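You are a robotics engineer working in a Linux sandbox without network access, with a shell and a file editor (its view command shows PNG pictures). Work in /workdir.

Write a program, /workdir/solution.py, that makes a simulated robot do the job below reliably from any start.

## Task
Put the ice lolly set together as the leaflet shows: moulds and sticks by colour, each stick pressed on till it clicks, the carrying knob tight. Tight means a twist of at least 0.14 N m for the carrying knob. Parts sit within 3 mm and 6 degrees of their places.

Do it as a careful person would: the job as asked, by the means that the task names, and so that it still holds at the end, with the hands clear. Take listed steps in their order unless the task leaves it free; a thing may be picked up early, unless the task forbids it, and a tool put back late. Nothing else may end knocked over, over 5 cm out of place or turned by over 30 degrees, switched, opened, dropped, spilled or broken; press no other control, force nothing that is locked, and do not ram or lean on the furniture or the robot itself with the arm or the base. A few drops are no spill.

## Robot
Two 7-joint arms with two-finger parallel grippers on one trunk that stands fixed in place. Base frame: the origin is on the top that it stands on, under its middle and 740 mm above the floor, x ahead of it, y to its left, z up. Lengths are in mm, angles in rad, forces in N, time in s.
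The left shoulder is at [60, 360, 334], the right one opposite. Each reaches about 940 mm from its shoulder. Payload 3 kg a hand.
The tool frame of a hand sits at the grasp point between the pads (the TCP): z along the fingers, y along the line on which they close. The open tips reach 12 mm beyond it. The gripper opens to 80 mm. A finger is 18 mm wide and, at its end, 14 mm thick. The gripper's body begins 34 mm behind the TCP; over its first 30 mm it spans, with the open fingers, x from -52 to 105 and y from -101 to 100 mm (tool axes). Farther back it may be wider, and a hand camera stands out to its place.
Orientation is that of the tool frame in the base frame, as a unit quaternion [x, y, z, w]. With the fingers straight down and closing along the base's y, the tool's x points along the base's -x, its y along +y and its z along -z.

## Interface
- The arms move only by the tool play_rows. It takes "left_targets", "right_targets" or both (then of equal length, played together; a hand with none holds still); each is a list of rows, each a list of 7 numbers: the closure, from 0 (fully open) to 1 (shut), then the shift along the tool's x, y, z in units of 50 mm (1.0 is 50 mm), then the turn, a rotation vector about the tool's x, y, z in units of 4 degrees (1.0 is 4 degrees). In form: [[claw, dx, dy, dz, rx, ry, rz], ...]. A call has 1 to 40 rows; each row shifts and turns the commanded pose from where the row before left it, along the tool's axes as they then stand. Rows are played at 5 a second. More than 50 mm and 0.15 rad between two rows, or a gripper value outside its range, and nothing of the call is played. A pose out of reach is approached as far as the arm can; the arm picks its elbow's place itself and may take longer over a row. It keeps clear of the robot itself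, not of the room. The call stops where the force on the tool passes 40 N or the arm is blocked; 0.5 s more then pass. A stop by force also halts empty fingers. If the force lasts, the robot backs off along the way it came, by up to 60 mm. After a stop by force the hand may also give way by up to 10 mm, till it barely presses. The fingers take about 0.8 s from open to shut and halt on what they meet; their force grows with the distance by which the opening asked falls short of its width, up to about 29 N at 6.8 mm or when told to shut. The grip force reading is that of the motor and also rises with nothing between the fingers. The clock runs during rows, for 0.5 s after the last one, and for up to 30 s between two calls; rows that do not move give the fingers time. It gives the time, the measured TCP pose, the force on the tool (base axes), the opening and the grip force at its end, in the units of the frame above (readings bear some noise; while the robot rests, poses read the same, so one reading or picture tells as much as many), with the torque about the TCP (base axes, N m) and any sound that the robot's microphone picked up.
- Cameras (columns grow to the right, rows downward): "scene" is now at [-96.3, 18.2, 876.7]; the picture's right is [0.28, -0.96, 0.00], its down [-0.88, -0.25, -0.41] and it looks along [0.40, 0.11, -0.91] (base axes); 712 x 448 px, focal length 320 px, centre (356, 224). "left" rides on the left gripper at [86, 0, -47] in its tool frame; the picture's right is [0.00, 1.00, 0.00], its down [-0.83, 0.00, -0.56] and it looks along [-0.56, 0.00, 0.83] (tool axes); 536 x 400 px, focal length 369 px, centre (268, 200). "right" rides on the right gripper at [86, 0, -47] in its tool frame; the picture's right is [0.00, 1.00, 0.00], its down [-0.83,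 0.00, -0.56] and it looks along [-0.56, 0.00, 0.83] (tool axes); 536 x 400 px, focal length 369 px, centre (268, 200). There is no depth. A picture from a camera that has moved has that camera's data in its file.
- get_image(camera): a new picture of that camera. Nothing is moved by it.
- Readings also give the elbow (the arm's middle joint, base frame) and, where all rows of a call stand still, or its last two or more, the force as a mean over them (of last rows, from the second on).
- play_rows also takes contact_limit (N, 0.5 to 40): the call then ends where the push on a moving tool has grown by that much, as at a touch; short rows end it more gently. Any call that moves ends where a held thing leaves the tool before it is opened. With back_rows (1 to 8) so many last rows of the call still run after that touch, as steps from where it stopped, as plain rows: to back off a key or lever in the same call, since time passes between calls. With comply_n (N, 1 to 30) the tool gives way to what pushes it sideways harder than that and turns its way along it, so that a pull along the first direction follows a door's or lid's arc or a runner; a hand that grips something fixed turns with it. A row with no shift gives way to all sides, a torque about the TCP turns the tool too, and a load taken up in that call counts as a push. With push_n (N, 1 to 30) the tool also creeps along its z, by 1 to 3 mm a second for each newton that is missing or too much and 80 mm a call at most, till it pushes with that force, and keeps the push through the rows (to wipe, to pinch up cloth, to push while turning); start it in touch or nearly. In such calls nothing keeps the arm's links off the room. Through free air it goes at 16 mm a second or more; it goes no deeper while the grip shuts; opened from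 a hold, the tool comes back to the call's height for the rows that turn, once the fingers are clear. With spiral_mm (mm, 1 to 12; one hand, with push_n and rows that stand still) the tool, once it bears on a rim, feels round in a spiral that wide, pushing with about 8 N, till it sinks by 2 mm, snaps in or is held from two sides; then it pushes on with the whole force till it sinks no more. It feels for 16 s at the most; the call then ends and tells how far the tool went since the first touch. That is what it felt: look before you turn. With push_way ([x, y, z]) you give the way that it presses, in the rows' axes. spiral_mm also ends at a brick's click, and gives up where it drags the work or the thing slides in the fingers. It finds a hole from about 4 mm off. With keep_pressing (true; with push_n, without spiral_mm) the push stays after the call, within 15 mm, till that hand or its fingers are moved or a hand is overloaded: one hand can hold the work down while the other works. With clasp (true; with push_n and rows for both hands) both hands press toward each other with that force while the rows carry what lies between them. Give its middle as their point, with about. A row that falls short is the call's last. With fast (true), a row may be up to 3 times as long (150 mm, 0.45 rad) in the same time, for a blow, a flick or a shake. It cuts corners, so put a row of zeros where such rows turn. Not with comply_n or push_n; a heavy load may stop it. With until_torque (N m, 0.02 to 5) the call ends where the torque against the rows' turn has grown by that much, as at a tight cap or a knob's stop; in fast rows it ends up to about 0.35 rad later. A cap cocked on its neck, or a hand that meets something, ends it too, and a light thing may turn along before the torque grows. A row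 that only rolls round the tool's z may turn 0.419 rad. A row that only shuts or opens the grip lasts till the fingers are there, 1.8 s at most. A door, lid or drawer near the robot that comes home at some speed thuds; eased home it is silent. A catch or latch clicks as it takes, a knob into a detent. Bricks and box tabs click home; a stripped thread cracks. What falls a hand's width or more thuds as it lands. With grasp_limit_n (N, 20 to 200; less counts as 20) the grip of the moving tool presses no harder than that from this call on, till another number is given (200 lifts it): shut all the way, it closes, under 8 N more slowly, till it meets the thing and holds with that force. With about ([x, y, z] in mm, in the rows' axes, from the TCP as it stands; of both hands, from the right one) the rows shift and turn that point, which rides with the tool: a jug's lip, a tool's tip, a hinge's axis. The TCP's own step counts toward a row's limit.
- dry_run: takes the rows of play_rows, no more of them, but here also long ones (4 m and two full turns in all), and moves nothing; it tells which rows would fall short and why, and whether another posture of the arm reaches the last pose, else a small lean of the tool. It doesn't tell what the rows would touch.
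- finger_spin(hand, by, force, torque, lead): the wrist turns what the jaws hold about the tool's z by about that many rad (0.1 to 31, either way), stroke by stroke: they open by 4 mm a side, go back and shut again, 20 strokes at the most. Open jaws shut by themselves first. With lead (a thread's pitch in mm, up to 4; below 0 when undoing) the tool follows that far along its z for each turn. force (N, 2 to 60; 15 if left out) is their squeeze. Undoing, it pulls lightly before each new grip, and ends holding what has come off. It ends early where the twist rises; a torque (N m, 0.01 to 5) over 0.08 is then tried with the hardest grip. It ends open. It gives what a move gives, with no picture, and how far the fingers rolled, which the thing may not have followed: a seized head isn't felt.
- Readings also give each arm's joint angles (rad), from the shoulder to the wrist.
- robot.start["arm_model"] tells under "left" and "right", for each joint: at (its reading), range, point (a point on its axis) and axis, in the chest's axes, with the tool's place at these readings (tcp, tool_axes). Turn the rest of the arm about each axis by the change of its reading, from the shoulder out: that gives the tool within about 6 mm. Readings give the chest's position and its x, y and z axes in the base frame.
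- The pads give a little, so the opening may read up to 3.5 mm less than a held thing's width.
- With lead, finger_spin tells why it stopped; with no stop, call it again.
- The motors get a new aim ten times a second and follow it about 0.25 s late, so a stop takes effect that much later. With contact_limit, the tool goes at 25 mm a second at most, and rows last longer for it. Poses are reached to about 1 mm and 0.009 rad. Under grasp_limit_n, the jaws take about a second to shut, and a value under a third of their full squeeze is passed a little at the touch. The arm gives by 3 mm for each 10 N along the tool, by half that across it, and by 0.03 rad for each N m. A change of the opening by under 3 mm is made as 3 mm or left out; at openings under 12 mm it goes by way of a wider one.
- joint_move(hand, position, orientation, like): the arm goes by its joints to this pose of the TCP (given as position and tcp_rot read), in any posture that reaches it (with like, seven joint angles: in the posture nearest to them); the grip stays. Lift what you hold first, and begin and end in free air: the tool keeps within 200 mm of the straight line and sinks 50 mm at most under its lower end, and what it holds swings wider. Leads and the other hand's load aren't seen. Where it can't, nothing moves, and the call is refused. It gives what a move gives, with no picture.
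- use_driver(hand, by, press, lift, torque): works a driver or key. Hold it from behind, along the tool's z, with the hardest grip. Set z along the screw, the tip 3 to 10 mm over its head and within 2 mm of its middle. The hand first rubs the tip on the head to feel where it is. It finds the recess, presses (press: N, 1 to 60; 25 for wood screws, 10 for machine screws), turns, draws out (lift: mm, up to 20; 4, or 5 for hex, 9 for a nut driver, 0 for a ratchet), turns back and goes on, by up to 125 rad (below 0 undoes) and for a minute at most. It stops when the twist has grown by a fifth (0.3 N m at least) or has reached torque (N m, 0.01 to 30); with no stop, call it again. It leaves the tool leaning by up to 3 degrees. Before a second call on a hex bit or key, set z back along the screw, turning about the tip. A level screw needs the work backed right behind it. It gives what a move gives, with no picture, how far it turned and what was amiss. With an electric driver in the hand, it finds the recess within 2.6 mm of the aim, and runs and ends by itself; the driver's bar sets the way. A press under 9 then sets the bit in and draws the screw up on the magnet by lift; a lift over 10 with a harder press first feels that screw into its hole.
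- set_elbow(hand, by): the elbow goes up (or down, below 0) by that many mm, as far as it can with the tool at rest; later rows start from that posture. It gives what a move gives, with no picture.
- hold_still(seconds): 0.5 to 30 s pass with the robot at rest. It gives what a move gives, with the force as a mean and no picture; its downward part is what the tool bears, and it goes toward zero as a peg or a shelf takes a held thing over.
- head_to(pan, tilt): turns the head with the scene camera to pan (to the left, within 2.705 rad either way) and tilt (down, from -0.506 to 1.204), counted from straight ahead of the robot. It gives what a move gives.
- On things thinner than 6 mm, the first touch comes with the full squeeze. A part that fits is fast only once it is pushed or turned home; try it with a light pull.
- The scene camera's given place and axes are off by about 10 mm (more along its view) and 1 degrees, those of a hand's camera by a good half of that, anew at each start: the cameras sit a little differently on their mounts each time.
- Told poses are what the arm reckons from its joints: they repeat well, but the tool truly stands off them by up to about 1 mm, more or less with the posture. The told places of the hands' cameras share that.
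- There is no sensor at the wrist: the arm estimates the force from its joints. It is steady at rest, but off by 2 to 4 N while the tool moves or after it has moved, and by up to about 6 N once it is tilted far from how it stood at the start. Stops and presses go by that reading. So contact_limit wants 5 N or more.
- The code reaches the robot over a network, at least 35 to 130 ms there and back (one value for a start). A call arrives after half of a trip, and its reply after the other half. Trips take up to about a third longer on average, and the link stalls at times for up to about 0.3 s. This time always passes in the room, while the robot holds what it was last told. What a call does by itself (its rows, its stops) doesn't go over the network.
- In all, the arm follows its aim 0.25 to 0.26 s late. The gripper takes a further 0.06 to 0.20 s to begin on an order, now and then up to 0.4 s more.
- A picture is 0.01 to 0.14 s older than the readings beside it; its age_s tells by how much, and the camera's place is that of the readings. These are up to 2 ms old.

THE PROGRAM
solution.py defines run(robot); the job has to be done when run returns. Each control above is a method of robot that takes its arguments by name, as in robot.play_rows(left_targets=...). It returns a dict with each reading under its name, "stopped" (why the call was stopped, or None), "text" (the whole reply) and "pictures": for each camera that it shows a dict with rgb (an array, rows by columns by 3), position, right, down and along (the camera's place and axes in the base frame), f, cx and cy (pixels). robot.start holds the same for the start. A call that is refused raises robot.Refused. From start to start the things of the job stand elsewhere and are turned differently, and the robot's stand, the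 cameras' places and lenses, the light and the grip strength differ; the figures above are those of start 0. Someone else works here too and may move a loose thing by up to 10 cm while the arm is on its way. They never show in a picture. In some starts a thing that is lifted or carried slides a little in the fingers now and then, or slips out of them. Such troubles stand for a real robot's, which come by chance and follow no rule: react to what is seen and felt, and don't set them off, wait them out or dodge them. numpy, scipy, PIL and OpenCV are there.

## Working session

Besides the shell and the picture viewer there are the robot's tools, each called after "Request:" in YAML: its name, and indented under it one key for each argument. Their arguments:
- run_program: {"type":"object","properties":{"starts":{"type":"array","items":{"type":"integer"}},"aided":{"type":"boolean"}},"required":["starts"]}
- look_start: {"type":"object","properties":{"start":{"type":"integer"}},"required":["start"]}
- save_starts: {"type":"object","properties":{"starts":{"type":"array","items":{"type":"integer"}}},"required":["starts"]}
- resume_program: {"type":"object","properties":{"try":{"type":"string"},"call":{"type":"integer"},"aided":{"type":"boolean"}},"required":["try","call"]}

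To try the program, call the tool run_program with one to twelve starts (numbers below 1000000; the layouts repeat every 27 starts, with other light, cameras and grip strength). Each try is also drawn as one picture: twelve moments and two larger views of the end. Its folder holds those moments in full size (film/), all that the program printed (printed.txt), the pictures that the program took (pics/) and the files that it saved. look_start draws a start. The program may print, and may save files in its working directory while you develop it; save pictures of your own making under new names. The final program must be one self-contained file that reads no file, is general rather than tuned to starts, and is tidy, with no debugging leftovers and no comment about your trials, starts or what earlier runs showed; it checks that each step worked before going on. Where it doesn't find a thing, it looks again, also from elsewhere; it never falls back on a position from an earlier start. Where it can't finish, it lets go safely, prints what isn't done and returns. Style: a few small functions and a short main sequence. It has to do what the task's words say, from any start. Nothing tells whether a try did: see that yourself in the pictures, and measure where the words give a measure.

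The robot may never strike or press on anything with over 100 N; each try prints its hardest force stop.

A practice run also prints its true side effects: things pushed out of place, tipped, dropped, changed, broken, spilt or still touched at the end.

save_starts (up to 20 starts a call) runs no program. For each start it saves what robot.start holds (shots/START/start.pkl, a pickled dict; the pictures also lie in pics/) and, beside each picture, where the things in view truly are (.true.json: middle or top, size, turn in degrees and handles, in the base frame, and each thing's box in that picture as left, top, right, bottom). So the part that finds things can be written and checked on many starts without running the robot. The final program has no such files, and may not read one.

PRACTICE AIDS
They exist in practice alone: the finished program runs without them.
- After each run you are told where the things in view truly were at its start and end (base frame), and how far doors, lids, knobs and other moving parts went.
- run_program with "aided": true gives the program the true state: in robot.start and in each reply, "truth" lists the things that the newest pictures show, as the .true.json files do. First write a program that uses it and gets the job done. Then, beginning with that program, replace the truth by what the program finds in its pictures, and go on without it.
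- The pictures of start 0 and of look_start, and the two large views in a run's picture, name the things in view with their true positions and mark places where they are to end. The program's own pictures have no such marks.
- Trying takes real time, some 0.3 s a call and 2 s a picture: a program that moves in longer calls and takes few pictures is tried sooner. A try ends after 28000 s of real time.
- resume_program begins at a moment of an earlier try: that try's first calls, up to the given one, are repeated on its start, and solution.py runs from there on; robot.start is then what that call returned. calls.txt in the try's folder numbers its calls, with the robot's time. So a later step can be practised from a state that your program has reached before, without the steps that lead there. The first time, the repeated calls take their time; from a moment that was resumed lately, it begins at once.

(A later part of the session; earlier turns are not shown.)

```bash
cd /workdir; grep -c 'DETOUR\|REFUSED' runs/036*/log.txt; wc -l src/*
```

```text
runs/036_start10/log.txt:0
runs/036_start12/log.txt:1
runs/036_start13/log.txt:0
runs/036_start14/log.txt:0
runs/036_start16/log.txt:0
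runs/036_start17/log.txt:0
runs/036_start19/log.txt:0
runs/036_start20/log.txt:0
runs/036_start22/log.txt:0
runs/036_start8/log.txt:0
  435 src/1_geometry.py
  328 src/2_vision.py
  246 src/3_motion.py
  188 src/4_table.py
  413 src/5_job.py
 1610 total
```

```bash
cd /workdir; cat src/1_geometry.py src/2_vision.py
```

```text
"""Assemble the ice lolly set: six moulds, six sticks and the carrying knob, in the leaflet's order.

Lengths are in mm and, unless a name says otherwise, in the robot's base frame.
"""
from collections import Counter
from dataclasses import dataclass, field, replace
from functools import cache
from itertools import product

import cv2
import numpy as np
from scipy.ndimage import gaussian_filter
from scipy.spatial.distance import cdist
from scipy.spatial.transform import Rotation

# ---------------------------------------------------------------- geometry

EX, EY, UP = np.eye(3)
DOWN = np.diag([-1.0, 1.0, -1.0])


def norm(v):
    return np.sqrt(np.einsum("...i,...i", v, v))


def unit(v):
    return v / np.maximum(norm(v), 1e-9)[..., None]


def turn(axis, degrees):
    return Rotation.from_rotvec(np.radians(degrees) * np.asarray(axis, float)).as_matrix()


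def angle(a, b):
    return np.degrees(np.arccos(np.clip(unit(a) @ unit(b), -1, 1)))


def frame(axis, toward=EX):
    """Axes (as columns) with z along `axis` and x as near to `toward` as may be."""
    y = np.cross(axis, toward)
    y = unit(y if norm(y) > 1e-6 else np.cross(axis, toward + [0.3, 0.5, 0.7]))
    return np.stack([np.cross(y, axis), y, axis], 1)


def outside(*excess):
    """Signed distance to a box, given by how much a point exceeds it along each axis."""
    return np.sqrt((np.maximum(excess, 0) ** 2).sum(0)) + np.minimum(np.max(excess, 0), 0)


# Outlines of the round things as (height, radius), from their lower end up.
PROFILES = {
    "mould": [(0, 10.7), (1.2, 12), (25.5, 12), (29.5, 15), (48, 15), (52, 18), (73.4, 18), (73.5, 19),
              (75, 19)],
    "stick": [(-0.3, 1.8), (1, 3), (35.4, 3), (35.5, 13), (41.4, 14.8), (41.5, 21.9), (46.7, 22.6),
              (46.8, 8.2), (53, 7), (65, 7.8), (73, 7.3), (75.7, 5.3)],
    "knob": [(0.2, 8.4), (0.8, 8.9), (17, 8.9), (25, 7), (56.5, 7), (64.8, 18.4), (80, 18.5), (82, 16.2)],
    "socket": [(13.5, 18.6), (17, 16.5), (35, 16.6)],
    "plate": [(0, 86.6), (10, 86.4), (12, 85)],
    "post": [(12.8, 15.5), (19, 10.8), (50.4, 10.8), (50.5, 3.9), (64, 3.9)],
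    "pin": [(0, 3.5), (30, 3.5)],
}
PROFILES = {kind: np.array(rows, float) for kind, rows in PROFILES.items()}
# Rings (height, radius) that show on their upper faces.
RINGS = {"mould": [(75, 16)], "socket": [(34, 12.3)], "stick": [(46.7, 20.5)]}
# The same things as stacks of cylinders (from, to, radius), for keeping clear of them.
DRUMS = {
    "mould": [(0, 28, 12), (28, 50, 15), (50, 75, 18.6)],
    "stick": [(0, 36, 3), (36, 42, 14.5), (41.5, 46.5, 22.5), (46, 76, 7.7)],
    "knob": [(0, 62, 8.6), (61, 82, 19)],
    "socket": [(12, 35, 17)],
    "plate": [(0, 12, 87)],
    "post": [(12, 50, 11), (50, 64, 4)],
    "pin": [(0, 30, 3.5)],
}
BLOCKS = {"mould holder": (210, 210, 16), "stick holder": (150, 210, 44), "leaflet": (193, 420, 265),
          "counter": (500, 1000, 450)}
LEAFLET_LEAN = 148  # how far the card's top edge stands behind its bottom edge
FLOORS = (0, BLOCKS["mould holder"][2], BLOCKS["stick holder"][2])
SOCKET_ORDER = ("yellow", "green", "blue", "purple", "white", "red")
SOCKET_CIRCLE = 62
SEAT_HEIGHT = {"mould": 12.3, "stick": 45.3, "knob": 50}


def cylindric(height, radius, bearing):
    return np.stack(np.broadcast_arrays(radius * np.cos(bearing), radius * np.sin(bearing), height), -1)


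def flanks(profile):
    """Height, radius and slope at places all along a profile's sides."""
    rows = []
    for low, high in zip(profile, profile[1:]):
        count = int((high - low)[0] / 2.4)
        rows += [(*(low + (high - low) * (i + 0.5) / count), (high - low)[1] / (high - low)[0])
                 for i in range(count)]
    return np.array(rows).T


def rims(kind):
    """A profile's outer corners as (height, radius, normals of the two faces, whether it is sharp)."""
    profile = np.vstack([PROFILES[kind][0] * [1, 0], PROFILES[kind], PROFILES[kind][-1] * [1, 0]])
    normals = unit(np.diff(profile, axis=0)) @ [[0, 1], [-1, 0]]
    found = [(*ring, np.array([[1.0, 0], [1, 0]]), True) for ring in RINGS.get(kind, ())]
    for corner, before, after in zip(profile[1:], normals, normals[1:]):
        if before[1] * after[0] - before[0] * after[1] > 0.2:
            found.append((*corner, np.array([before, after]), before @ after < 0.5))
    return found


FLANKS = {kind: flanks(profile) for kind, profile in PROFILES.items()}
RIMS = {kind: rims(kind) for kind in PROFILES}


@dataclass(eq=False)
class Round:
    """A round thing: `foot` is the middle of its lower end, `axis` points to its upper end."""
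    kind: str
    colour: str
    foot: np.ndarray
    axis: np.ndarray = field(default_factory=UP.copy)

    @property
    def key(self):
        return self.kind, self.colour

    @property
    def name(self):
        return "carrying knob" if self.kind == "knob" else f"{self.colour} {self.kind}"

    @property
    def middle(self):
        return self.at((PROFILES[self.kind][0, 0] + PROFILES[self.kind][-1, 0]) / 2)

    @property
    def span(self):
        return 87 if self.kind == "plate" else 23 + 40 * norm(self.axis[:2])

    @property
    def top(self):
        return self.middle[2] + 48

    def pieces(self):
        return [self]

    def at(self, height):
        return self.foot + height * self.axis

    def moved(self, rotation, shift):
        return replace(self, foot=rotation @ self.foot + shift, axis=rotation @ self.axis)

    def polar(self, points):
        offset = points - self.foot
        height = offset @ self.axis
        return height, np.sqrt(np.maximum(norm(offset) ** 2 - height ** 2, 0))

    def contains(self, points):
        height, radius = self.polar(points)
        return radius < np.interp(height, *PROFILES[self.kind].T, left=0, right=0) - 0.2

    def outline(self, eye):
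        """Points on the edges that it may show to an eye, with the edges' directions."""
        axes = frame(self.axis, eye - self.foot)
        away, _, above = (eye - self.foot) @ axes
        height, radius, slope = FLANKS[self.kind]
        cosine = (radius + slope * (above - height)) / max(away, 1e-6)
        grazed = np.tile(abs(cosine) < 0.98, 2)
        bearing = np.arccos(np.clip(cosine, -1, 1))
        bearing, (height, radius, slope) = np.append(bearing, -bearing), np.tile(FLANKS[self.kind], 2)
        points = [cylindric(height, radius, bearing)[grazed]]
        ways = [cylindric(np.ones_like(slope), slope, bearing)[grazed]]
        for height, radius, normals, sharp in RIMS[self.kind]:
            bearing = np.linspace(0, 2 * np.pi, int(np.clip(radius * 2.4, 8, 60)), endpoint=False)
            facing = np.stack([np.full_like(bearing, above - height), away * np.cos(bearing) - radius], 1)
            faces_seen = (facing @ normals.T > 0).sum(1)
            bearing = bearing[(faces_seen == 1) | (faces_seen == 2) & sharp]
            points.append(cylindric(height, radius, bearing))
            ways.append(cylindric(0, 1, bearing + np.pi / 2))
        return self.foot + np.vstack(points) @ axes.T, np.vstack(ways) @ axes.T

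    def patches(self):
        """(colour, points, weight): where its colour is to be seen, and where not."""
        profile = PROFILES[self.kind]
        heights = np.linspace(profile[0, 0] + 3, profile[-1, 0] - 3, 54)
        if self.kind == "stick":
            heights[::3] = 44
        if self.kind == "mould" and self.axis[2] > 0.8 and self.foot[2] < 30:
            heights[:] = 74  # seen from above, its glossy side mirrors the table
        radii, bearings = np.interp(heights, *profile.T), np.arange(54) * 2.4
        inner = cylindric(heights, np.maximum(radii - 3, 0), bearings)
        outer = cylindric(heights.mean() + 1.2 * (heights - heights.mean()), radii + 8, bearings)
        return [(self.colour, self.foot + points @ frame(self.axis).T, weight)
                for points, weight in ((inner, 1), (outer, -0.6))]

    def distance(self, points):
        height, radius = self.polar(points)
        return np.min([outside(np.maximum(low - height, height - high), radius - size)
                       for low, high, size in DRUMS[self.kind]], 0)


class Standing:
    """Something that stands flat on the table, with its `foot` there and turned by `yaw` degrees."""

    @property
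    def middle(self):
        return self.foot

    def moved(self, rotation, shift):
        return replace(self, foot=rotation @ self.foot + shift,
                       yaw=self.yaw + np.degrees(np.arctan2(rotation[1, 0], rotation[0, 0])))


@dataclass(eq=False)
class Block(Standing):
    """A holder, the counter with all that is on it, or the leaflet, which is a wedge that leans back."""
    kind: str
    foot: np.ndarray
    yaw: float = 0.0

    @property
    def span(self):
        return np.hypot(*BLOCKS[self.kind][:2]) / 2

    @property
    def top(self):
        return BLOCKS[self.kind][2]

    def pieces(self):
        return [self]

    def face(self, across):
        """Points of the upper face, given from -1 to 1 along its two sides."""
        length, width, height = BLOCKS[self.kind]
        u, v = np.asarray(across, float).T
        x, z = u * length / 2, np.full_like(u, height)
        if self.kind == "leaflet":
            x, z = LEAFLET_LEAN * (u + 1) / 2 - length / 2, height * (u + 1) / 2
        return self.foot + np.stack([x, v * width / 2, z], 1) @ turn(UP, self.yaw).T

    def outline(self, eye):
        steps = np.linspace(-0.95, 0.95, 24)
        across = np.array([pair for end, step in product((-1, 1), steps) for pair in ((end, step), (step, end))])
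        points = self.face(across)
        return points, unit(self.face(across + (abs(across) < 1) * 0.01) - points)

    def patches(self):
        steps = np.linspace(-1, 1, 14)
        border = np.array([pair for end, step in product((-1, 1), steps) for pair in ((end, step), (step, end))])
        margin = 24 / np.array(BLOCKS[self.kind][:2])
        inner, outer = self.face(border * (1 - margin)), self.face(border * (1 + margin))
        colour = "white" if self.kind == "leaflet" else "wood"
        return [(colour, inner[inner[:, 2] < 90], 1), (colour, outer[outer[:, 2] < 90], -1)]

    def contains(self, points):
        return self.distance(points) < (-6 if self.kind == "leaflet" else -0.2)

    def distance(self, points):
        size = np.array(BLOCKS[self.kind], float)
        local = (points - self.foot) @ turn(UP, self.yaw) - UP * size[2] / 2
        box = outside(*np.moveaxis(abs(local) - size / 2, -1, 0))
        if self.kind != "leaflet":
            return box
        return np.maximum(box, (local + size / 2) @ unit(np.array([-size[2], 0, LEAFLET_LEAN]))) - 4


@dataclass(eq=False)
class Stand(Standing):
    """The stand with the (kind, colour) of all that is on it."""
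    foot: np.ndarray
    yaw: float = 0.0
    fitted: tuple = ()

    def socket(self, colour):
        if colour not in SOCKET_ORDER:
            return self.foot
        bearing = np.radians(self.yaw + 60 * SOCKET_ORDER.index(colour))
        return self.foot + SOCKET_CIRCLE * np.array([np.cos(bearing), np.sin(bearing), 0])

    def seat(self, kind, colour):
        return Round(kind, colour, self.socket(colour) + UP * SEAT_HEIGHT[kind])

    def patches(self):
        bearings = np.arange(8) * np.pi / 4
        return [(colour, self.socket(colour) + cylindric(87 if ("mould", colour) in self.fitted else 32, 15, bearings),
                 0.2) for colour in SOCKET_ORDER if colour != "white"]

    def pieces(self):
        return ([Round("plate", "white", self.foot), Round("post", "grey", self.foot)]
                + [Round("socket", colour, self.socket(colour)) for colour in SOCKET_ORDER]
                + [self.seat(*part) for part in self.fitted])


# ---------------------------------------------------------------- the arm's shape and joints

LOW = np.array([-2.862, -1.728, -2.862, 0.105, -2.862, -0.576, -3.648])
HIGH = np.array([2.862, 1.728, 2.862, 3.037, 2.862, 3.124, 2.077])
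MIRROR = {"left": np.array([-1, 1, -1, 1, -1, 1, -1]), "right": np.ones(7)}
SHOULDER = {"left": np.array([60.0, 360, 334]), "right": np.array([60.0, -360, 334])}
UPPER_ARM, FOREARM, HAND = np.array([[82.5, 0, 316], [-82.5, 0, 384], [-88, 0, 207]])
CAMERA = np.array([86.0, 0, -47])


def joint(axis, radians):
    """Rotation matrices about a base axis (0, 1 or 2) for an array of angles."""
    i, j = (axis + 1) % 3, (axis + 2) % 3
    matrix = np.zeros(np.shape(radians) + (3, 3))
    matrix[..., axis, axis] = 1
    matrix[..., i, i] = matrix[..., j, j] = np.cos(radians)
    matrix[..., j, i] = np.sin(radians)
    matrix[..., i, j] = -np.sin(radians)
    return matrix


def forward(side, posture):
    """Tool position, tool axes and balls (x, y, z, radius) that cover the arm's links."""
    q = np.asarray(posture) * MIRROR[side]
    base = joint(2, q[..., 0])
    upper = base @ joint(1, q[..., 1]) @ joint(2, q[..., 2])
    lower = upper @ joint(1, q[..., 3])
    twisted = lower @ joint(2, q[..., 4])
    hand = twisted @ joint(1, q[..., 5])
    elbow = SHOULDER[side] + upper @ UPPER_ARM
    wrist = elbow + lower @ FOREARM
    links = [(SHOULDER[side], base, [(0, -65, 0, 65), (0, 65, 0, 65)]),
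             (SHOULDER[side], upper, [(0, 0, 120, 65), (0, 0, 220, 62)]),
             (elbow, lower, [(0, -50, 0, 62), (0, 50, 0, 62), (-82, 0, 100, 62), (-82, 0, 170, 58)]),
             (wrist, twisted, [(0, 45, -150, 48), (0, 80, -75, 40), (0, 65, 0, 58), (0, -10, 0, 55)]),
             (wrist, hand, [(-88, 0, -35, 50), (-88, 0, 25, 50)])]
    balls = []
    for origin, axes, local in links:
        for *centre, radius in local:
            place = origin + axes @ np.array(centre, float)
            balls.append(np.concatenate([place, np.full(place.shape[:-1] + (1,), radius)], -1))
    return wrist + hand @ HAND, hand @ joint(2, q[..., 6]), np.stack(balls, -2)


def postures(side, position, axes, count=90):
    """All postures that put the tool at this pose, for `count` settings of the last joint."""
    roll = np.linspace(LOW[6], HIGH[6], count) * MIRROR[side][6]
    hand = axes @ joint(2, -roll)
    span = position - hand @ HAND - SHOULDER[side]
    a, b = norm(UPPER_ARM), norm(FOREARM)
    with np.errstate(invalid="ignore"):
        bend = (np.arccos(((span ** 2).sum(1) - a * a - b * b) / (2 * a * b))
                + np.arcsin(UPPER_ARM[0] / a) - np.arcsin(FOREARM[0] / b))
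        in_forearm = UPPER_ARM @ joint(1, bend) + FOREARM
        in_hand = np.einsum("nji,nj->ni", hand, span)
        spread = np.arccos(in_forearm[:, 2] / np.hypot(in_hand[:, 0], in_hand[:, 2]))
    found = []
    for way in (1, -1):
        nod = (np.arctan2(-in_hand[:, 0], in_hand[:, 2]) + way * spread + 1) % (2 * np.pi) - 1
        seen = np.einsum("nij,nj->ni", joint(1, nod), in_hand) * np.sign(in_forearm[:, :1])
        twist = -np.arctan2(seen[:, 1], seen[:, 0])
        upper = hand @ joint(1, -nod) @ joint(2, -twist) @ joint(1, -bend)
        for lean in (1, -1):
            found.append(np.stack([np.arctan2(lean * upper[:, 1, 2], lean * upper[:, 0, 2]),
< truncated lines 355-488 >
...cture[way] for way in ("right", "down", "along")]).as_matrix()
        self.tone = cv2.GaussianBlur(picture["rgb"].astype(np.float32), (0, 0), 0.7)
        shade = np.log(self.tone + 10)
        hue = shade[..., :2] - shade[..., 1:]
        if camera.cast is None:
            camera.cast = np.median(hue, (0, 1))
        self.hue, self.light = hue - camera.cast, shade[..., 1] - np.median(shade[..., 1])
        self.settle()

    def settle(self):
        """Take the camera's error as it is now known into account."""
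        self.eye = self.told_eye + self.camera.error[:3] @ self.told_axes
        self.axes = turn(self.camera.error[3:], 1).T @ self.told_axes
        self.clear = np.zeros(self.tone.shape[:2], np.uint8)
        self.clear[3:-3, 3:-3] = 1
        depths = (self.fingers[:, :3] - self.eye) @ self.axes[2]
        for ball, depth in zip(self.fingers[depths > 20], depths[depths > 20]):
            spot = self.pixels(ball[:3]).round().astype(int).tolist()
            cv2.circle(self.clear, spot, int(self.focus * (ball[3] + 1.5) / depth), 0, -1)

    def pixels(self, points):
        local = (points - self.eye) @ self.axes.T
        return self.centre + self.focus * local[..., :2] / np.maximum(local[..., 2:], 1)

    def clear_of(self, block):
        """The pixels that show neither the fingers nor this block."""
        points = block.face(list(product(np.linspace(-1.03, 1.03, 9), repeat=2)))
        points = np.vstack([points, points * [1, 1, 0]])
        pixels = self.pixels(points[(points - self.eye) @ self.axes[2] > 30]).astype(np.int32)
        mask = self.clear.copy()
        return cv2.fillConvexPoly(mask, cv2.convexHull(pixels), 0) if len(pixels) > 2 else mask

    def merit(self, point):
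        """How much of a thing at this point the picture tells."""
        near = self.pixels(point + 25 * np.vstack([np.eye(3), -np.eye(3)]))
        return sample(self.clear, near[None]).mean() / norm(point - self.eye)

    def coloured(self, colour, shaded=0.0):
        """How likely each pixel is of this colour; in the shade, white and grey take on the table's hue."""
        table = HUE_TABLES.get(colour, HUE_TABLES["neutral"] + np.float32(shaded) * HUE_TABLES["table"])
        odds = sample(table, (self.hue + 2) * 50)
        if colour == "white":
            odds *= np.interp(self.light, (-0.3, 0.2), (0.7, 1))
        if colour == "grey":
            odds *= np.interp(self.light, (0, 0.35), (1, 0.2))
        return odds

    def shows(self, points, things):
        """Which of the points are in the picture and not behind one of these things."""
        shown = sample(self.clear, self.pixels(points)[None])[0] > 0
        ways = unit(self.eye - points)
        far = min(norm(self.eye - points.mean(0)), 240)
        rays = points[:, None] + ways[:, None] * (1.2 + far * np.linspace(0, 1, 56) ** 2)[:, None]
        reach = norm(points - points.mean(0)).max()
        for thing in things:
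            if isinstance(thing, Round):
                aside = norm(np.cross(thing.middle - points.mean(0), unit(self.eye - points.mean(0))))
                if aside > reach + (90 if thing.kind == "plate" else 50):
                    continue
            shown[shown] = ~thing.contains(rays[shown]).any(1)
        return shown

    def outline(self, thing, around):
        """The points of a thing's outline that the picture shows, with the outline's direction at each."""
        points, ways = map(np.vstack, zip(*(piece.outline(self.eye) for piece in thing.pieces())))
        shown = self.shows(points, thing.pieces() + around)
        return points[shown], ways[shown]

    def edges_across(self, pixels, normals, reach):
        """Where edges lie on short lines through the pixels: offsets, and how clear the edge is at each."""
        steps = np.arange(-reach - 1, reach + 1.01, 0.5)
        along = normals @ [[0, 1], [-1, 0]]
        lines = pixels[:, None] + steps[:, None] * normals[:, None]
        tones = sum(sample(self.tone, lines + side * along[:, None]) for side in (-1.5, 0, 1.5)) / 3
        slope, step = contrast(tones[:, :-2], tones[:, 2:]), contrast(tones[:, :-4], tones[:, 4:])
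        before, here, after = slope[:, :-2], slope[:, 1:-1], slope[:, 2:]
        between = np.clip((before - after) / np.minimum(before - 2 * here + after, -1e-6), -1, 1)
        return steps[2:-2] + between / 4, ((here >= before) & (here > after)) * step ** 2 / (step ** 2 + 0.008)


def edge_terms(thing, view, around, reach):
    """For each visible point of the thing's outline: how it shifts in the picture when the thing or
    the camera shifts and turns, and the edges that lie near it."""
    points, ways = view.outline(thing, around)
    if len(points) < 2:
        return None
    pixels = view.pixels(points)
    normals = unit(view.pixels(points + 0.1 * ways) - pixels) @ [[0, 1], [-1, 0]]
    shift = np.stack([((view.pixels(points + 0.1 * way) - pixels) * normals).sum(1) * 10 for way in np.eye(3)], 1)
    slopes = np.hstack([shift, np.radians(np.cross(points - thing.middle, shift)), -shift @ view.axes.T,
                        -np.radians(np.cross(points - view.eye, shift)) @ view.axes.T])
    return slopes, *view.edges_across(pixels, normals, reach)


def rough_step(slopes, clarity, reach):
    """The best of many random changes of the unknowns, drawn ever closer round the best so far."""
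    random = np.random.default_rng(0)
    best = np.zeros((1, slopes.shape[1]))
    thin = slice(None, None, 1 + len(slopes) // 250)
    for count, scatter, blur in ((5000, 1, 5), (2500, 0.35, 3.5), (1500, 0.15, 2.2)):
        fits = cv2.GaussianBlur(clarity[thin].astype(np.float32), (0, 0), blur, sigmaY=0.01)
        trials = best[np.arange(count) % len(best)] + scatter * random.normal(size=(count, best.shape[1]))
        columns = np.clip((trials @ slopes[thin].T + reach) * 2 - 0.5, 0, fits.shape[1] - 1).astype(int)
        best = trials[np.argsort(-fits[np.arange(len(fits)), columns].sum(1))[:25]]
    return best[0]


def fine_step(slopes, offsets, clarity, step, so_far):
    """The change of the unknowns, near `step`, that lays the outline on the edges."""
    for width in np.geomspace(1.8, 0.8, 8):
        weights = clarity * np.exp(-0.5 * ((offsets - (slopes @ step)[:, None]) / width) ** 2)
        weights /= (weights.sum(1, keepdims=True) + 0.15) * width ** 2 * 3
        step = np.linalg.solve((slopes.T * weights.sum(1)) @ slopes + np.eye(len(step)),
                               slopes.T @ (weights * offsets).sum(1) - so_far)
    return step


def refine(thing, views, spread, around=(), axes=np.eye(3), camera_spread=np.zeros(6), reaches=(12, 5, 3)):
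    """Lay a thing's outline on the edges in the views.

    `spread` tells how far it may be off (mm along and degrees about `axes`); with `camera_spread` the
    views' camera is corrected as well. Returns the thing and the share of its outline that lies on edges.
    """
    scale = np.diag(np.append(spread, camera_spread).astype(float))
    scale[:3, :3], scale[3:6, 3:6] = axes @ scale[:3, :3], axes @ scale[3:6, 3:6]
    total = np.zeros(12)
    for reach in reaches:
        terms = [term for term in (edge_terms(thing, view, list(around), reach) for view in views) if term]
        if not terms:
            return thing, 0.0
        slopes, offsets, clarity = map(np.vstack, zip(*terms))
        boldness = min(1.5 * reach / reaches[0], 1)
        step = boldness * rough_step(boldness * slopes @ scale, clarity, reach) if reach > 6 else np.zeros(12)
        step = fine_step(slopes @ scale, offsets, clarity, step, total)
        total += step
        change = scale @ step
        spin = turn(change[3:6], 1)
        thing = thing.moved(spin, thing.middle + change[:3] - spin @ thing.middle)
        if np.any(camera_spread):
            views[0].camera.error = views[0].camera.error + change[6:]
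            for view in views:
                view.settle()
    misses = offsets - (slopes @ change)[:, None]
    return thing, (clarity * np.exp(-0.5 * misses ** 2)).max(1).sum() / (len(misses) + 8)


class Volume:
    """The colours that some views agree on, on a grid over the table."""
    CORNER, EXTENT = np.array([-40.0, -680, 0]), np.array([760, 1400, 104])

    def __init__(self, views, step, leaflet=None):
        """With the leaflet given, it is left out, and so are wide colourless areas such as the floor."""
        self.views, self.step, self.leaflet, self.known = views, step, leaflet, {}
        ticks = [np.arange(low, low + size + 1, step, dtype=np.float32) for low, size in zip(self.CORNER, self.EXTENT)]
        self.points = np.stack(np.meshgrid(*ticks, indexing="ij"), -1)
        self.shape = self.points.shape[:3]
        self.pixels = [view.pixels(self.points.reshape(self.shape[0], -1, 3)).astype(np.float32) for view in views]
        self.masks = [view.clear_of(leaflet) if leaflet else view.clear for view in views]
        self.count = sum(map(sample, self.masks, self.pixels))

    def of(self, colour):
        if colour not in self.known:
            total = 0
            for view, mask, pixels in zip(self.views, self.masks, self.pixels):
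                odds = view.coloured(colour) * mask
                if self.leaflet and colour not in HUES:
                    size = int(100 * view.focus / view.eye[2])
                    odds *= np.interp(cv2.blur(odds, (size, size)), (0.25, 0.55), (1, 0.35))
                total += sample(cv2.GaussianBlur(odds, (0, 0), self.step / 4), pixels)
            self.known[colour] = (total / (self.count + np.float32(0.5))).reshape(self.shape)
        return self.known[colour]

    def spots(self, colour, taken):
        """The grid cells (as flat indices) with the most marked patches of a colour, away from taken places."""
        size = 8 / self.step
        dense = gaussian_filter(self.of(colour)[..., :int(90 / self.step)], size).max(2)
        marked = dense - 0.7 * gaussian_filter(dense, 4 * size)
        marked[taken(self.points[:, :, 3])] = -1
        return np.argsort(-marked.ravel())[:1200]

    def search(self, candidates, cells=None, count=4):
        """Slide the candidates, given about the origin, over the table; returns the best fits that differ."""
        if cells is None:
            cells = np.flatnonzero((abs(self.points[:, :, 0, 1]) < 540) & (self.points[:, :, 0, 0] > 90))
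        strides = np.array([self.shape[1] * self.shape[2], self.shape[2], 1])
        scores = np.zeros((len(candidates), len(cells)), np.float32)
        for score, candidate in zip(scores, candidates):
            for colour, points, weight in candidate.patches():
                offsets = np.round(points / self.step).astype(int)
                offsets[:, 2] = offsets[:, 2].clip(0, self.shape[2] - 1)
                places = cells * self.shape[2] + (offsets @ strides)[:, None]
                score += weight * self.of(colour).take(places, mode="clip").mean(0)
        shifts = self.points[:, :, 0].reshape(-1, 3)[cells]
        ways = np.array([getattr(candidate, "axis", UP) for candidate in candidates])
        found = []
        for _ in range(count):
            best, cell = np.unravel_index(scores.argmax(), scores.shape)
            found.append((scores[best, cell], candidates[best].moved(np.eye(3), shifts[cell])))
            scores[np.ix_(ways @ ways[best] > 0.8, norm(shifts - shifts[cell]) < 25)] = -1
        return found


def lowest(kind, tilt):
    """The height of a tilted part's lowest point above its foot."""
    return (PROFILES[kind] @ [np.cos(np.radians(tilt)), -np.sin(np.radians(tilt))]).min()


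def resting(kind, colour, tilts):
    """A part over the origin, at these tilts and all bearings, at the heights that it may rest at."""
    candidates = []
    for tilt in tilts:
        for bearing in np.linspace(0, 360, max(1, round(18 * np.sin(np.radians(tilt)))), endpoint=False):
            axis = turn(UP, bearing) @ turn(EY, tilt) @ UP
            for floor in (0, 4, 8, 16) if tilt < 20 else (8, *FLOORS):
                candidates.append(Round(kind, colour, UP * (floor - lowest(kind, tilt)) - axis * [38, 38, 0], axis))
    return candidates


def colour_share(part, views, around):
    """How much of what is to be seen of a part has its colour."""
    points = part.patches()[0][1]
    odds = [sample(view.coloured(part.colour, 0.6), view.pixels(points)[None])[0][view.shows(points, around)]
            for view in views]
    return np.concatenate(odds).sum() / (sum(map(len, odds)) + 10)


def rests(part, around):
    """Whether a part could rest there: on something, and not sunk into it but for its lower end."""
    balls = part_balls(part)
    upper = balls[part.polar(balls[:, :3])[0] > 38]
    return clearance(balls, around).min() < 6 and clearance(upper, around).min() > -7


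def match(guess, views, around, spread=(3, 3, 3, 7, 7, 7), reaches=(12, 7, 3), axes=np.eye(3)):
    """A part near the guess as the views show it, with a score from 0 to 1 for how well it matches them."""
    views = sorted(views, key=lambda view: -view.merit(guess.middle))[:5]
    part, edges = refine(guess, views, spread, around, axes, reaches=reaches)
    return edges * np.sqrt(colour_share(part, views, around)), part


def find_part(kind, colour, volume, around):
    """The best match for a part anywhere on the table."""
    rivals = [thing for thing in around if thing.kind in ("socket", "post", *SEAT_HEIGHT) and thing.colour == colour]

    def taken(points):
        near = [norm((points - thing.middle)[..., :2]) < 20 for thing in rivals]
        near.append(volume.leaflet.distance(points) < 0)
        return np.any(near + [norm(points[..., :2] - ball[:2]) < ball[3] for ball in TRUNK], 0)

    cells = volume.spots(colour, taken)
    best = 0.0, None
    for tilts in ((0,), (12, 30, 65, 82, 100, 119, 180)):
        for _, guess in volume.search(resting(kind, colour, tilts), cells, 8):
            score, part = match(guess, volume.views, around)
            if score > best[0] and rests(part, around):
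                best = score, part
            if best[0] > 0.52:
                return best
    return best


def find_parts(wanted, views, around):
    """(score, part) for the wanted (kind, colour) that the views show; where two claim one spot, the better has it."""
    volume, found = Volume(views, 4, next(thing for thing in around if thing.kind == "leaflet")), {}
    claims = {key: find_part(*key, volume, around) for key in wanted}
    while claims:
        key = max(claims, key=lambda key: claims[key][0])
        score, part = claims.pop(key)
        if score < 0.3:
            break
        found[key], around = (score, part), around + [part]
        for other, (score, rival) in claims.items():
            if score < 0.4 or norm(rival.middle - part.middle) < 30:
                if score == 0 or norm(rival.middle - part.middle) < 90:
                    claims[other] = find_part(*other, volume, around)
    return found
```

```bash
cd /workdir; sed -n 350,435p src/1_geometry.py; sed -n 1,58p src/2_vision.py
```

```text
        seen = np.einsum("nij,nj->ni", joint(1, nod), in_hand) * np.sign(in_forearm[:, :1])
        twist = -np.arctan2(seen[:, 1], seen[:, 0])
        upper = hand @ joint(1, -nod) @ joint(2, -twist) @ joint(1, -bend)
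        for lean in (1, -1):
            found.append(np.stack([np.arctan2(lean * upper[:, 1, 2], lean * upper[:, 0, 2]),
                                   lean * np.arccos(np.clip(upper[:, 2, 2], -1, 1)),
                                   np.arctan2(lean * upper[:, 2, 1], -lean * upper[:, 2, 0]),
                                   bend, twist, nod, roll], 1))
    found = np.vstack(found)
    swivel, lean, twist = found[:, :3].T
    # With the upper arm about upright, the first and the third joint turn about one axis; the first is to do it.
    upright = (abs(lean) < 0.25) & (abs(lean * np.sin(twist)) < 0.02)
    in_plane = np.stack([(swivel + twist + np.pi) % (2 * np.pi) - np.pi, lean * np.cos(twist), 0 * twist], 1)
    found[upright, :3] = in_plane[upright]
    found *= MIRROR[side]
    return found[((found >= LOW) & (found <= HIGH)).all(1)]


def strain(posture):
    """How awkward a posture is: near the joints' ends, or far from elbow up and wrist straight."""
    room = np.minimum(posture - LOW, HIGH - posture)
    return ((np.maximum(0.4 - room, 0) ** 2).sum(-1) * 25 + 0.5 * posture[..., 2] ** 2
            + 0.15 * posture[..., 4] ** 2 + 0.1 * posture[..., 0] ** 2
            + 3 * np.maximum(0.9 - posture[..., 3], 0))


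def finger_balls(gap):
    """Balls (x, y, z, radius) in the tool frame that cover the fingers at this opening."""
    finger = [(x, y, z, 3) for x, y, z in product((-6.5, 0, 6.5), (3, 7.5, 12), (9, 4, -1, -6))]
    finger += [(x, y + slant, z, 4) for x, y, (z, slant)
               in product((-6.5, 0, 6.5), (5, 12), ((-12, 2), (-18, 5), (-24, 8), (-31, 10)))]
    return np.array([(x, way * (gap / 2 + y), z, r) for way in (1, -1) for x, y, z, r in finger])


@cache
def hand_balls(gap):
    """The same for the whole hand, with its camera."""
    balls = [(x, y, -44, 10) for x, y in product((-11, 0, 11), np.linspace(-92, 92, 21))]
    balls += [(x, y, z, 16) for x, y, z in product((-15, 15), np.linspace(-87, 87, 10), (-68, -97))]
    balls += [(-41, y, z, 14) for y, z in product((-8, 8), (-58, -75))]
    balls += [(91, 0, -57, 26), (62, 0, -73, 12), (45, 0, -84, 12), (0, 0, -140, 47),
              (0, 68, -135, 26), (0, -68, -135, 26)]
    return np.vstack([finger_balls(gap), balls])


def part_balls(part):
    """Balls that cover a round part."""
    rim = frame(part.axis)[:, :2] @ [np.cos(np.arange(10) * np.pi / 5), np.sin(np.arange(10) * np.pi / 5)]
    balls = []
    for low, high, radius in DRUMS[part.kind]:
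        size = min(radius, (high - low) / 2, 8)
        for height in np.linspace(low + size, high - size, 1 + int((high - low) / size / 1.5)):
            spokes = rim.T * (radius - size) if radius > size + 1 else np.zeros((1, 3))
            balls += [(*(part.at(height) + spoke), size) for spoke in spokes]
    return np.array(balls)


def carried(balls, position, axes):
    """Balls given in a tool frame, in the base frame (for one pose or an array of poses)."""
    centres = np.asarray(position)[..., None, :] + balls[:, :3] @ np.swapaxes(axes, -1, -2)
    return np.concatenate([centres, np.broadcast_to(balls[:, 3:], centres.shape[:-1] + (1,))], -1)


def clearance(balls, things):
    """The least distance from the balls to the table and these things, told up to 40."""
    centres, radii = balls[..., :3].reshape(-1, 3), balls[..., 3].ravel()
    gaps = np.minimum(centres[:, 2] - radii, 40)
    lowest = centres[:, 2] - radii - 40
    for thing in things:
        near = np.flatnonzero(lowest < thing.top)
        near = near[norm(centres[near, :2] - thing.middle[:2]) < thing.span + radii[near] + 40]
        if len(near):
            gaps[near] = np.minimum(gaps[near], thing.distance(centres[near]) - radii[near])
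    return gaps.reshape(balls.shape[:-1]).min(-1)


def separation(balls, others):
    """The least distance between two sets of balls."""
    apart = (cdist(balls[..., :3].reshape(-1, 3), others[:, :3]) - others[:, 3]).min(1)
    return (apart.reshape(balls.shape[:-1]) - balls[..., 3]).min(-1)


# Balls that cover the mast with its foot, and the two arm bases.
TRUNK = np.array([(0, 0, 25, 58), (25, 0, 80, 56)] + [(0, 0, z, 34) for z in range(130, 900, 35)]
                 + [(60, y, z, 100) for y in (-360, 360) for z in (0, 55, 110)]
                 + [(60, y, z, 70) for y in (-360, 360) for z in (190, 240, 290, 334)], float)


# ---------------------------------------------------------------- seeing

# Each colour as a line, from pale to deep, in (log red/green, log green/blue) beside the table's colour.
HUES = {"table": ((0.01, 0.0), (0.02, 0.03)), "wood": ((0.04, 0.18), (0.13, 0.3)),
        "neutral": ((-0.1, -0.12), (-0.2, -0.3)), "yellow": ((-0.03, 0.45), (0.2, 2)),
        "red": ((0.35, 0.05), (1.6, -0.1)), "purple": ((0.05, -0.42), (0.6, -1.1)),
        "blue": ((-0.3, -0.42), (-1, -0.8)), "green": ((-0.25, 0.25), (-1.2, 0.8))}


def hue_tables():
    """For each colour, how likely a pixel is of it, over a grid of hues from -2 to 2."""
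    grid = np.stack(np.meshgrid(*[np.linspace(-2, 2, 201)] * 2), -1)
    odds = {}
    for colour, (pale, deep) in HUES.items():
        way = np.subtract(deep, pale)
        share = np.clip((grid - pale) @ way / (way @ way), 0, 1)
        odds[colour] = np.exp(-norm(grid - pale - share[..., None] * way) / 0.04)
    return {colour: (odd / sum(odds.values())).astype(np.float32) for colour, odd in odds.items()}


HUE_TABLES = hue_tables()


@dataclass
class Camera:
    """How a hand's camera truly sits (shift in mm, turn in degrees, in its own axes), and its colour cast."""
    error: np.ndarray = field(default_factory=lambda: np.zeros(6))
    cast: np.ndarray = None
    calibrated: bool = False


def sample(image, pixels):
    pixels = np.asarray(pixels, np.float32)
    return cv2.remap(image, pixels[..., 0], pixels[..., 1], cv2.INTER_LINEAR, borderMode=cv2.BORDER_REPLICATE)


def contrast(one, other):
    """How much two tones differ; hue counts for more than brightness, which shadows change too."""
    mean, change = (one + other) / 2, other - one
    lighter = (change * unit(mean + 10)).sum(-1) ** 2
    return np.sqrt(6 * np.maximum((change ** 2).sum(-1) - lighter, 0) + lighter / 2) / (norm(mean) + 60)


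class View:
    """A picture with the place that it was taken from; `fingers` are balls that may cover some of it."""

    def __init__(self, picture, camera, fingers):
        self.camera, self.fingers = camera, fingers
        self.focus, self.centre = picture["f"], np.array([picture["cx"], picture["cy"]]) - 0.5
        self.told_eye = np.array(picture["position"], float)
        self.told_axes = Rotation.from_matrix([picture[way] for way in ("right", "down", "along")]).as_matrix()
        self.tone = cv2.GaussianBlur(picture["rgb"].astype(np.float32), (0, 0), 0.7)
        shade = np.log(self.tone + 10)
        hue = shade[..., :2] - shade[..., 1:]
        if camera.cast is None:
            camera.cast = np.median(hue, (0, 1))
```

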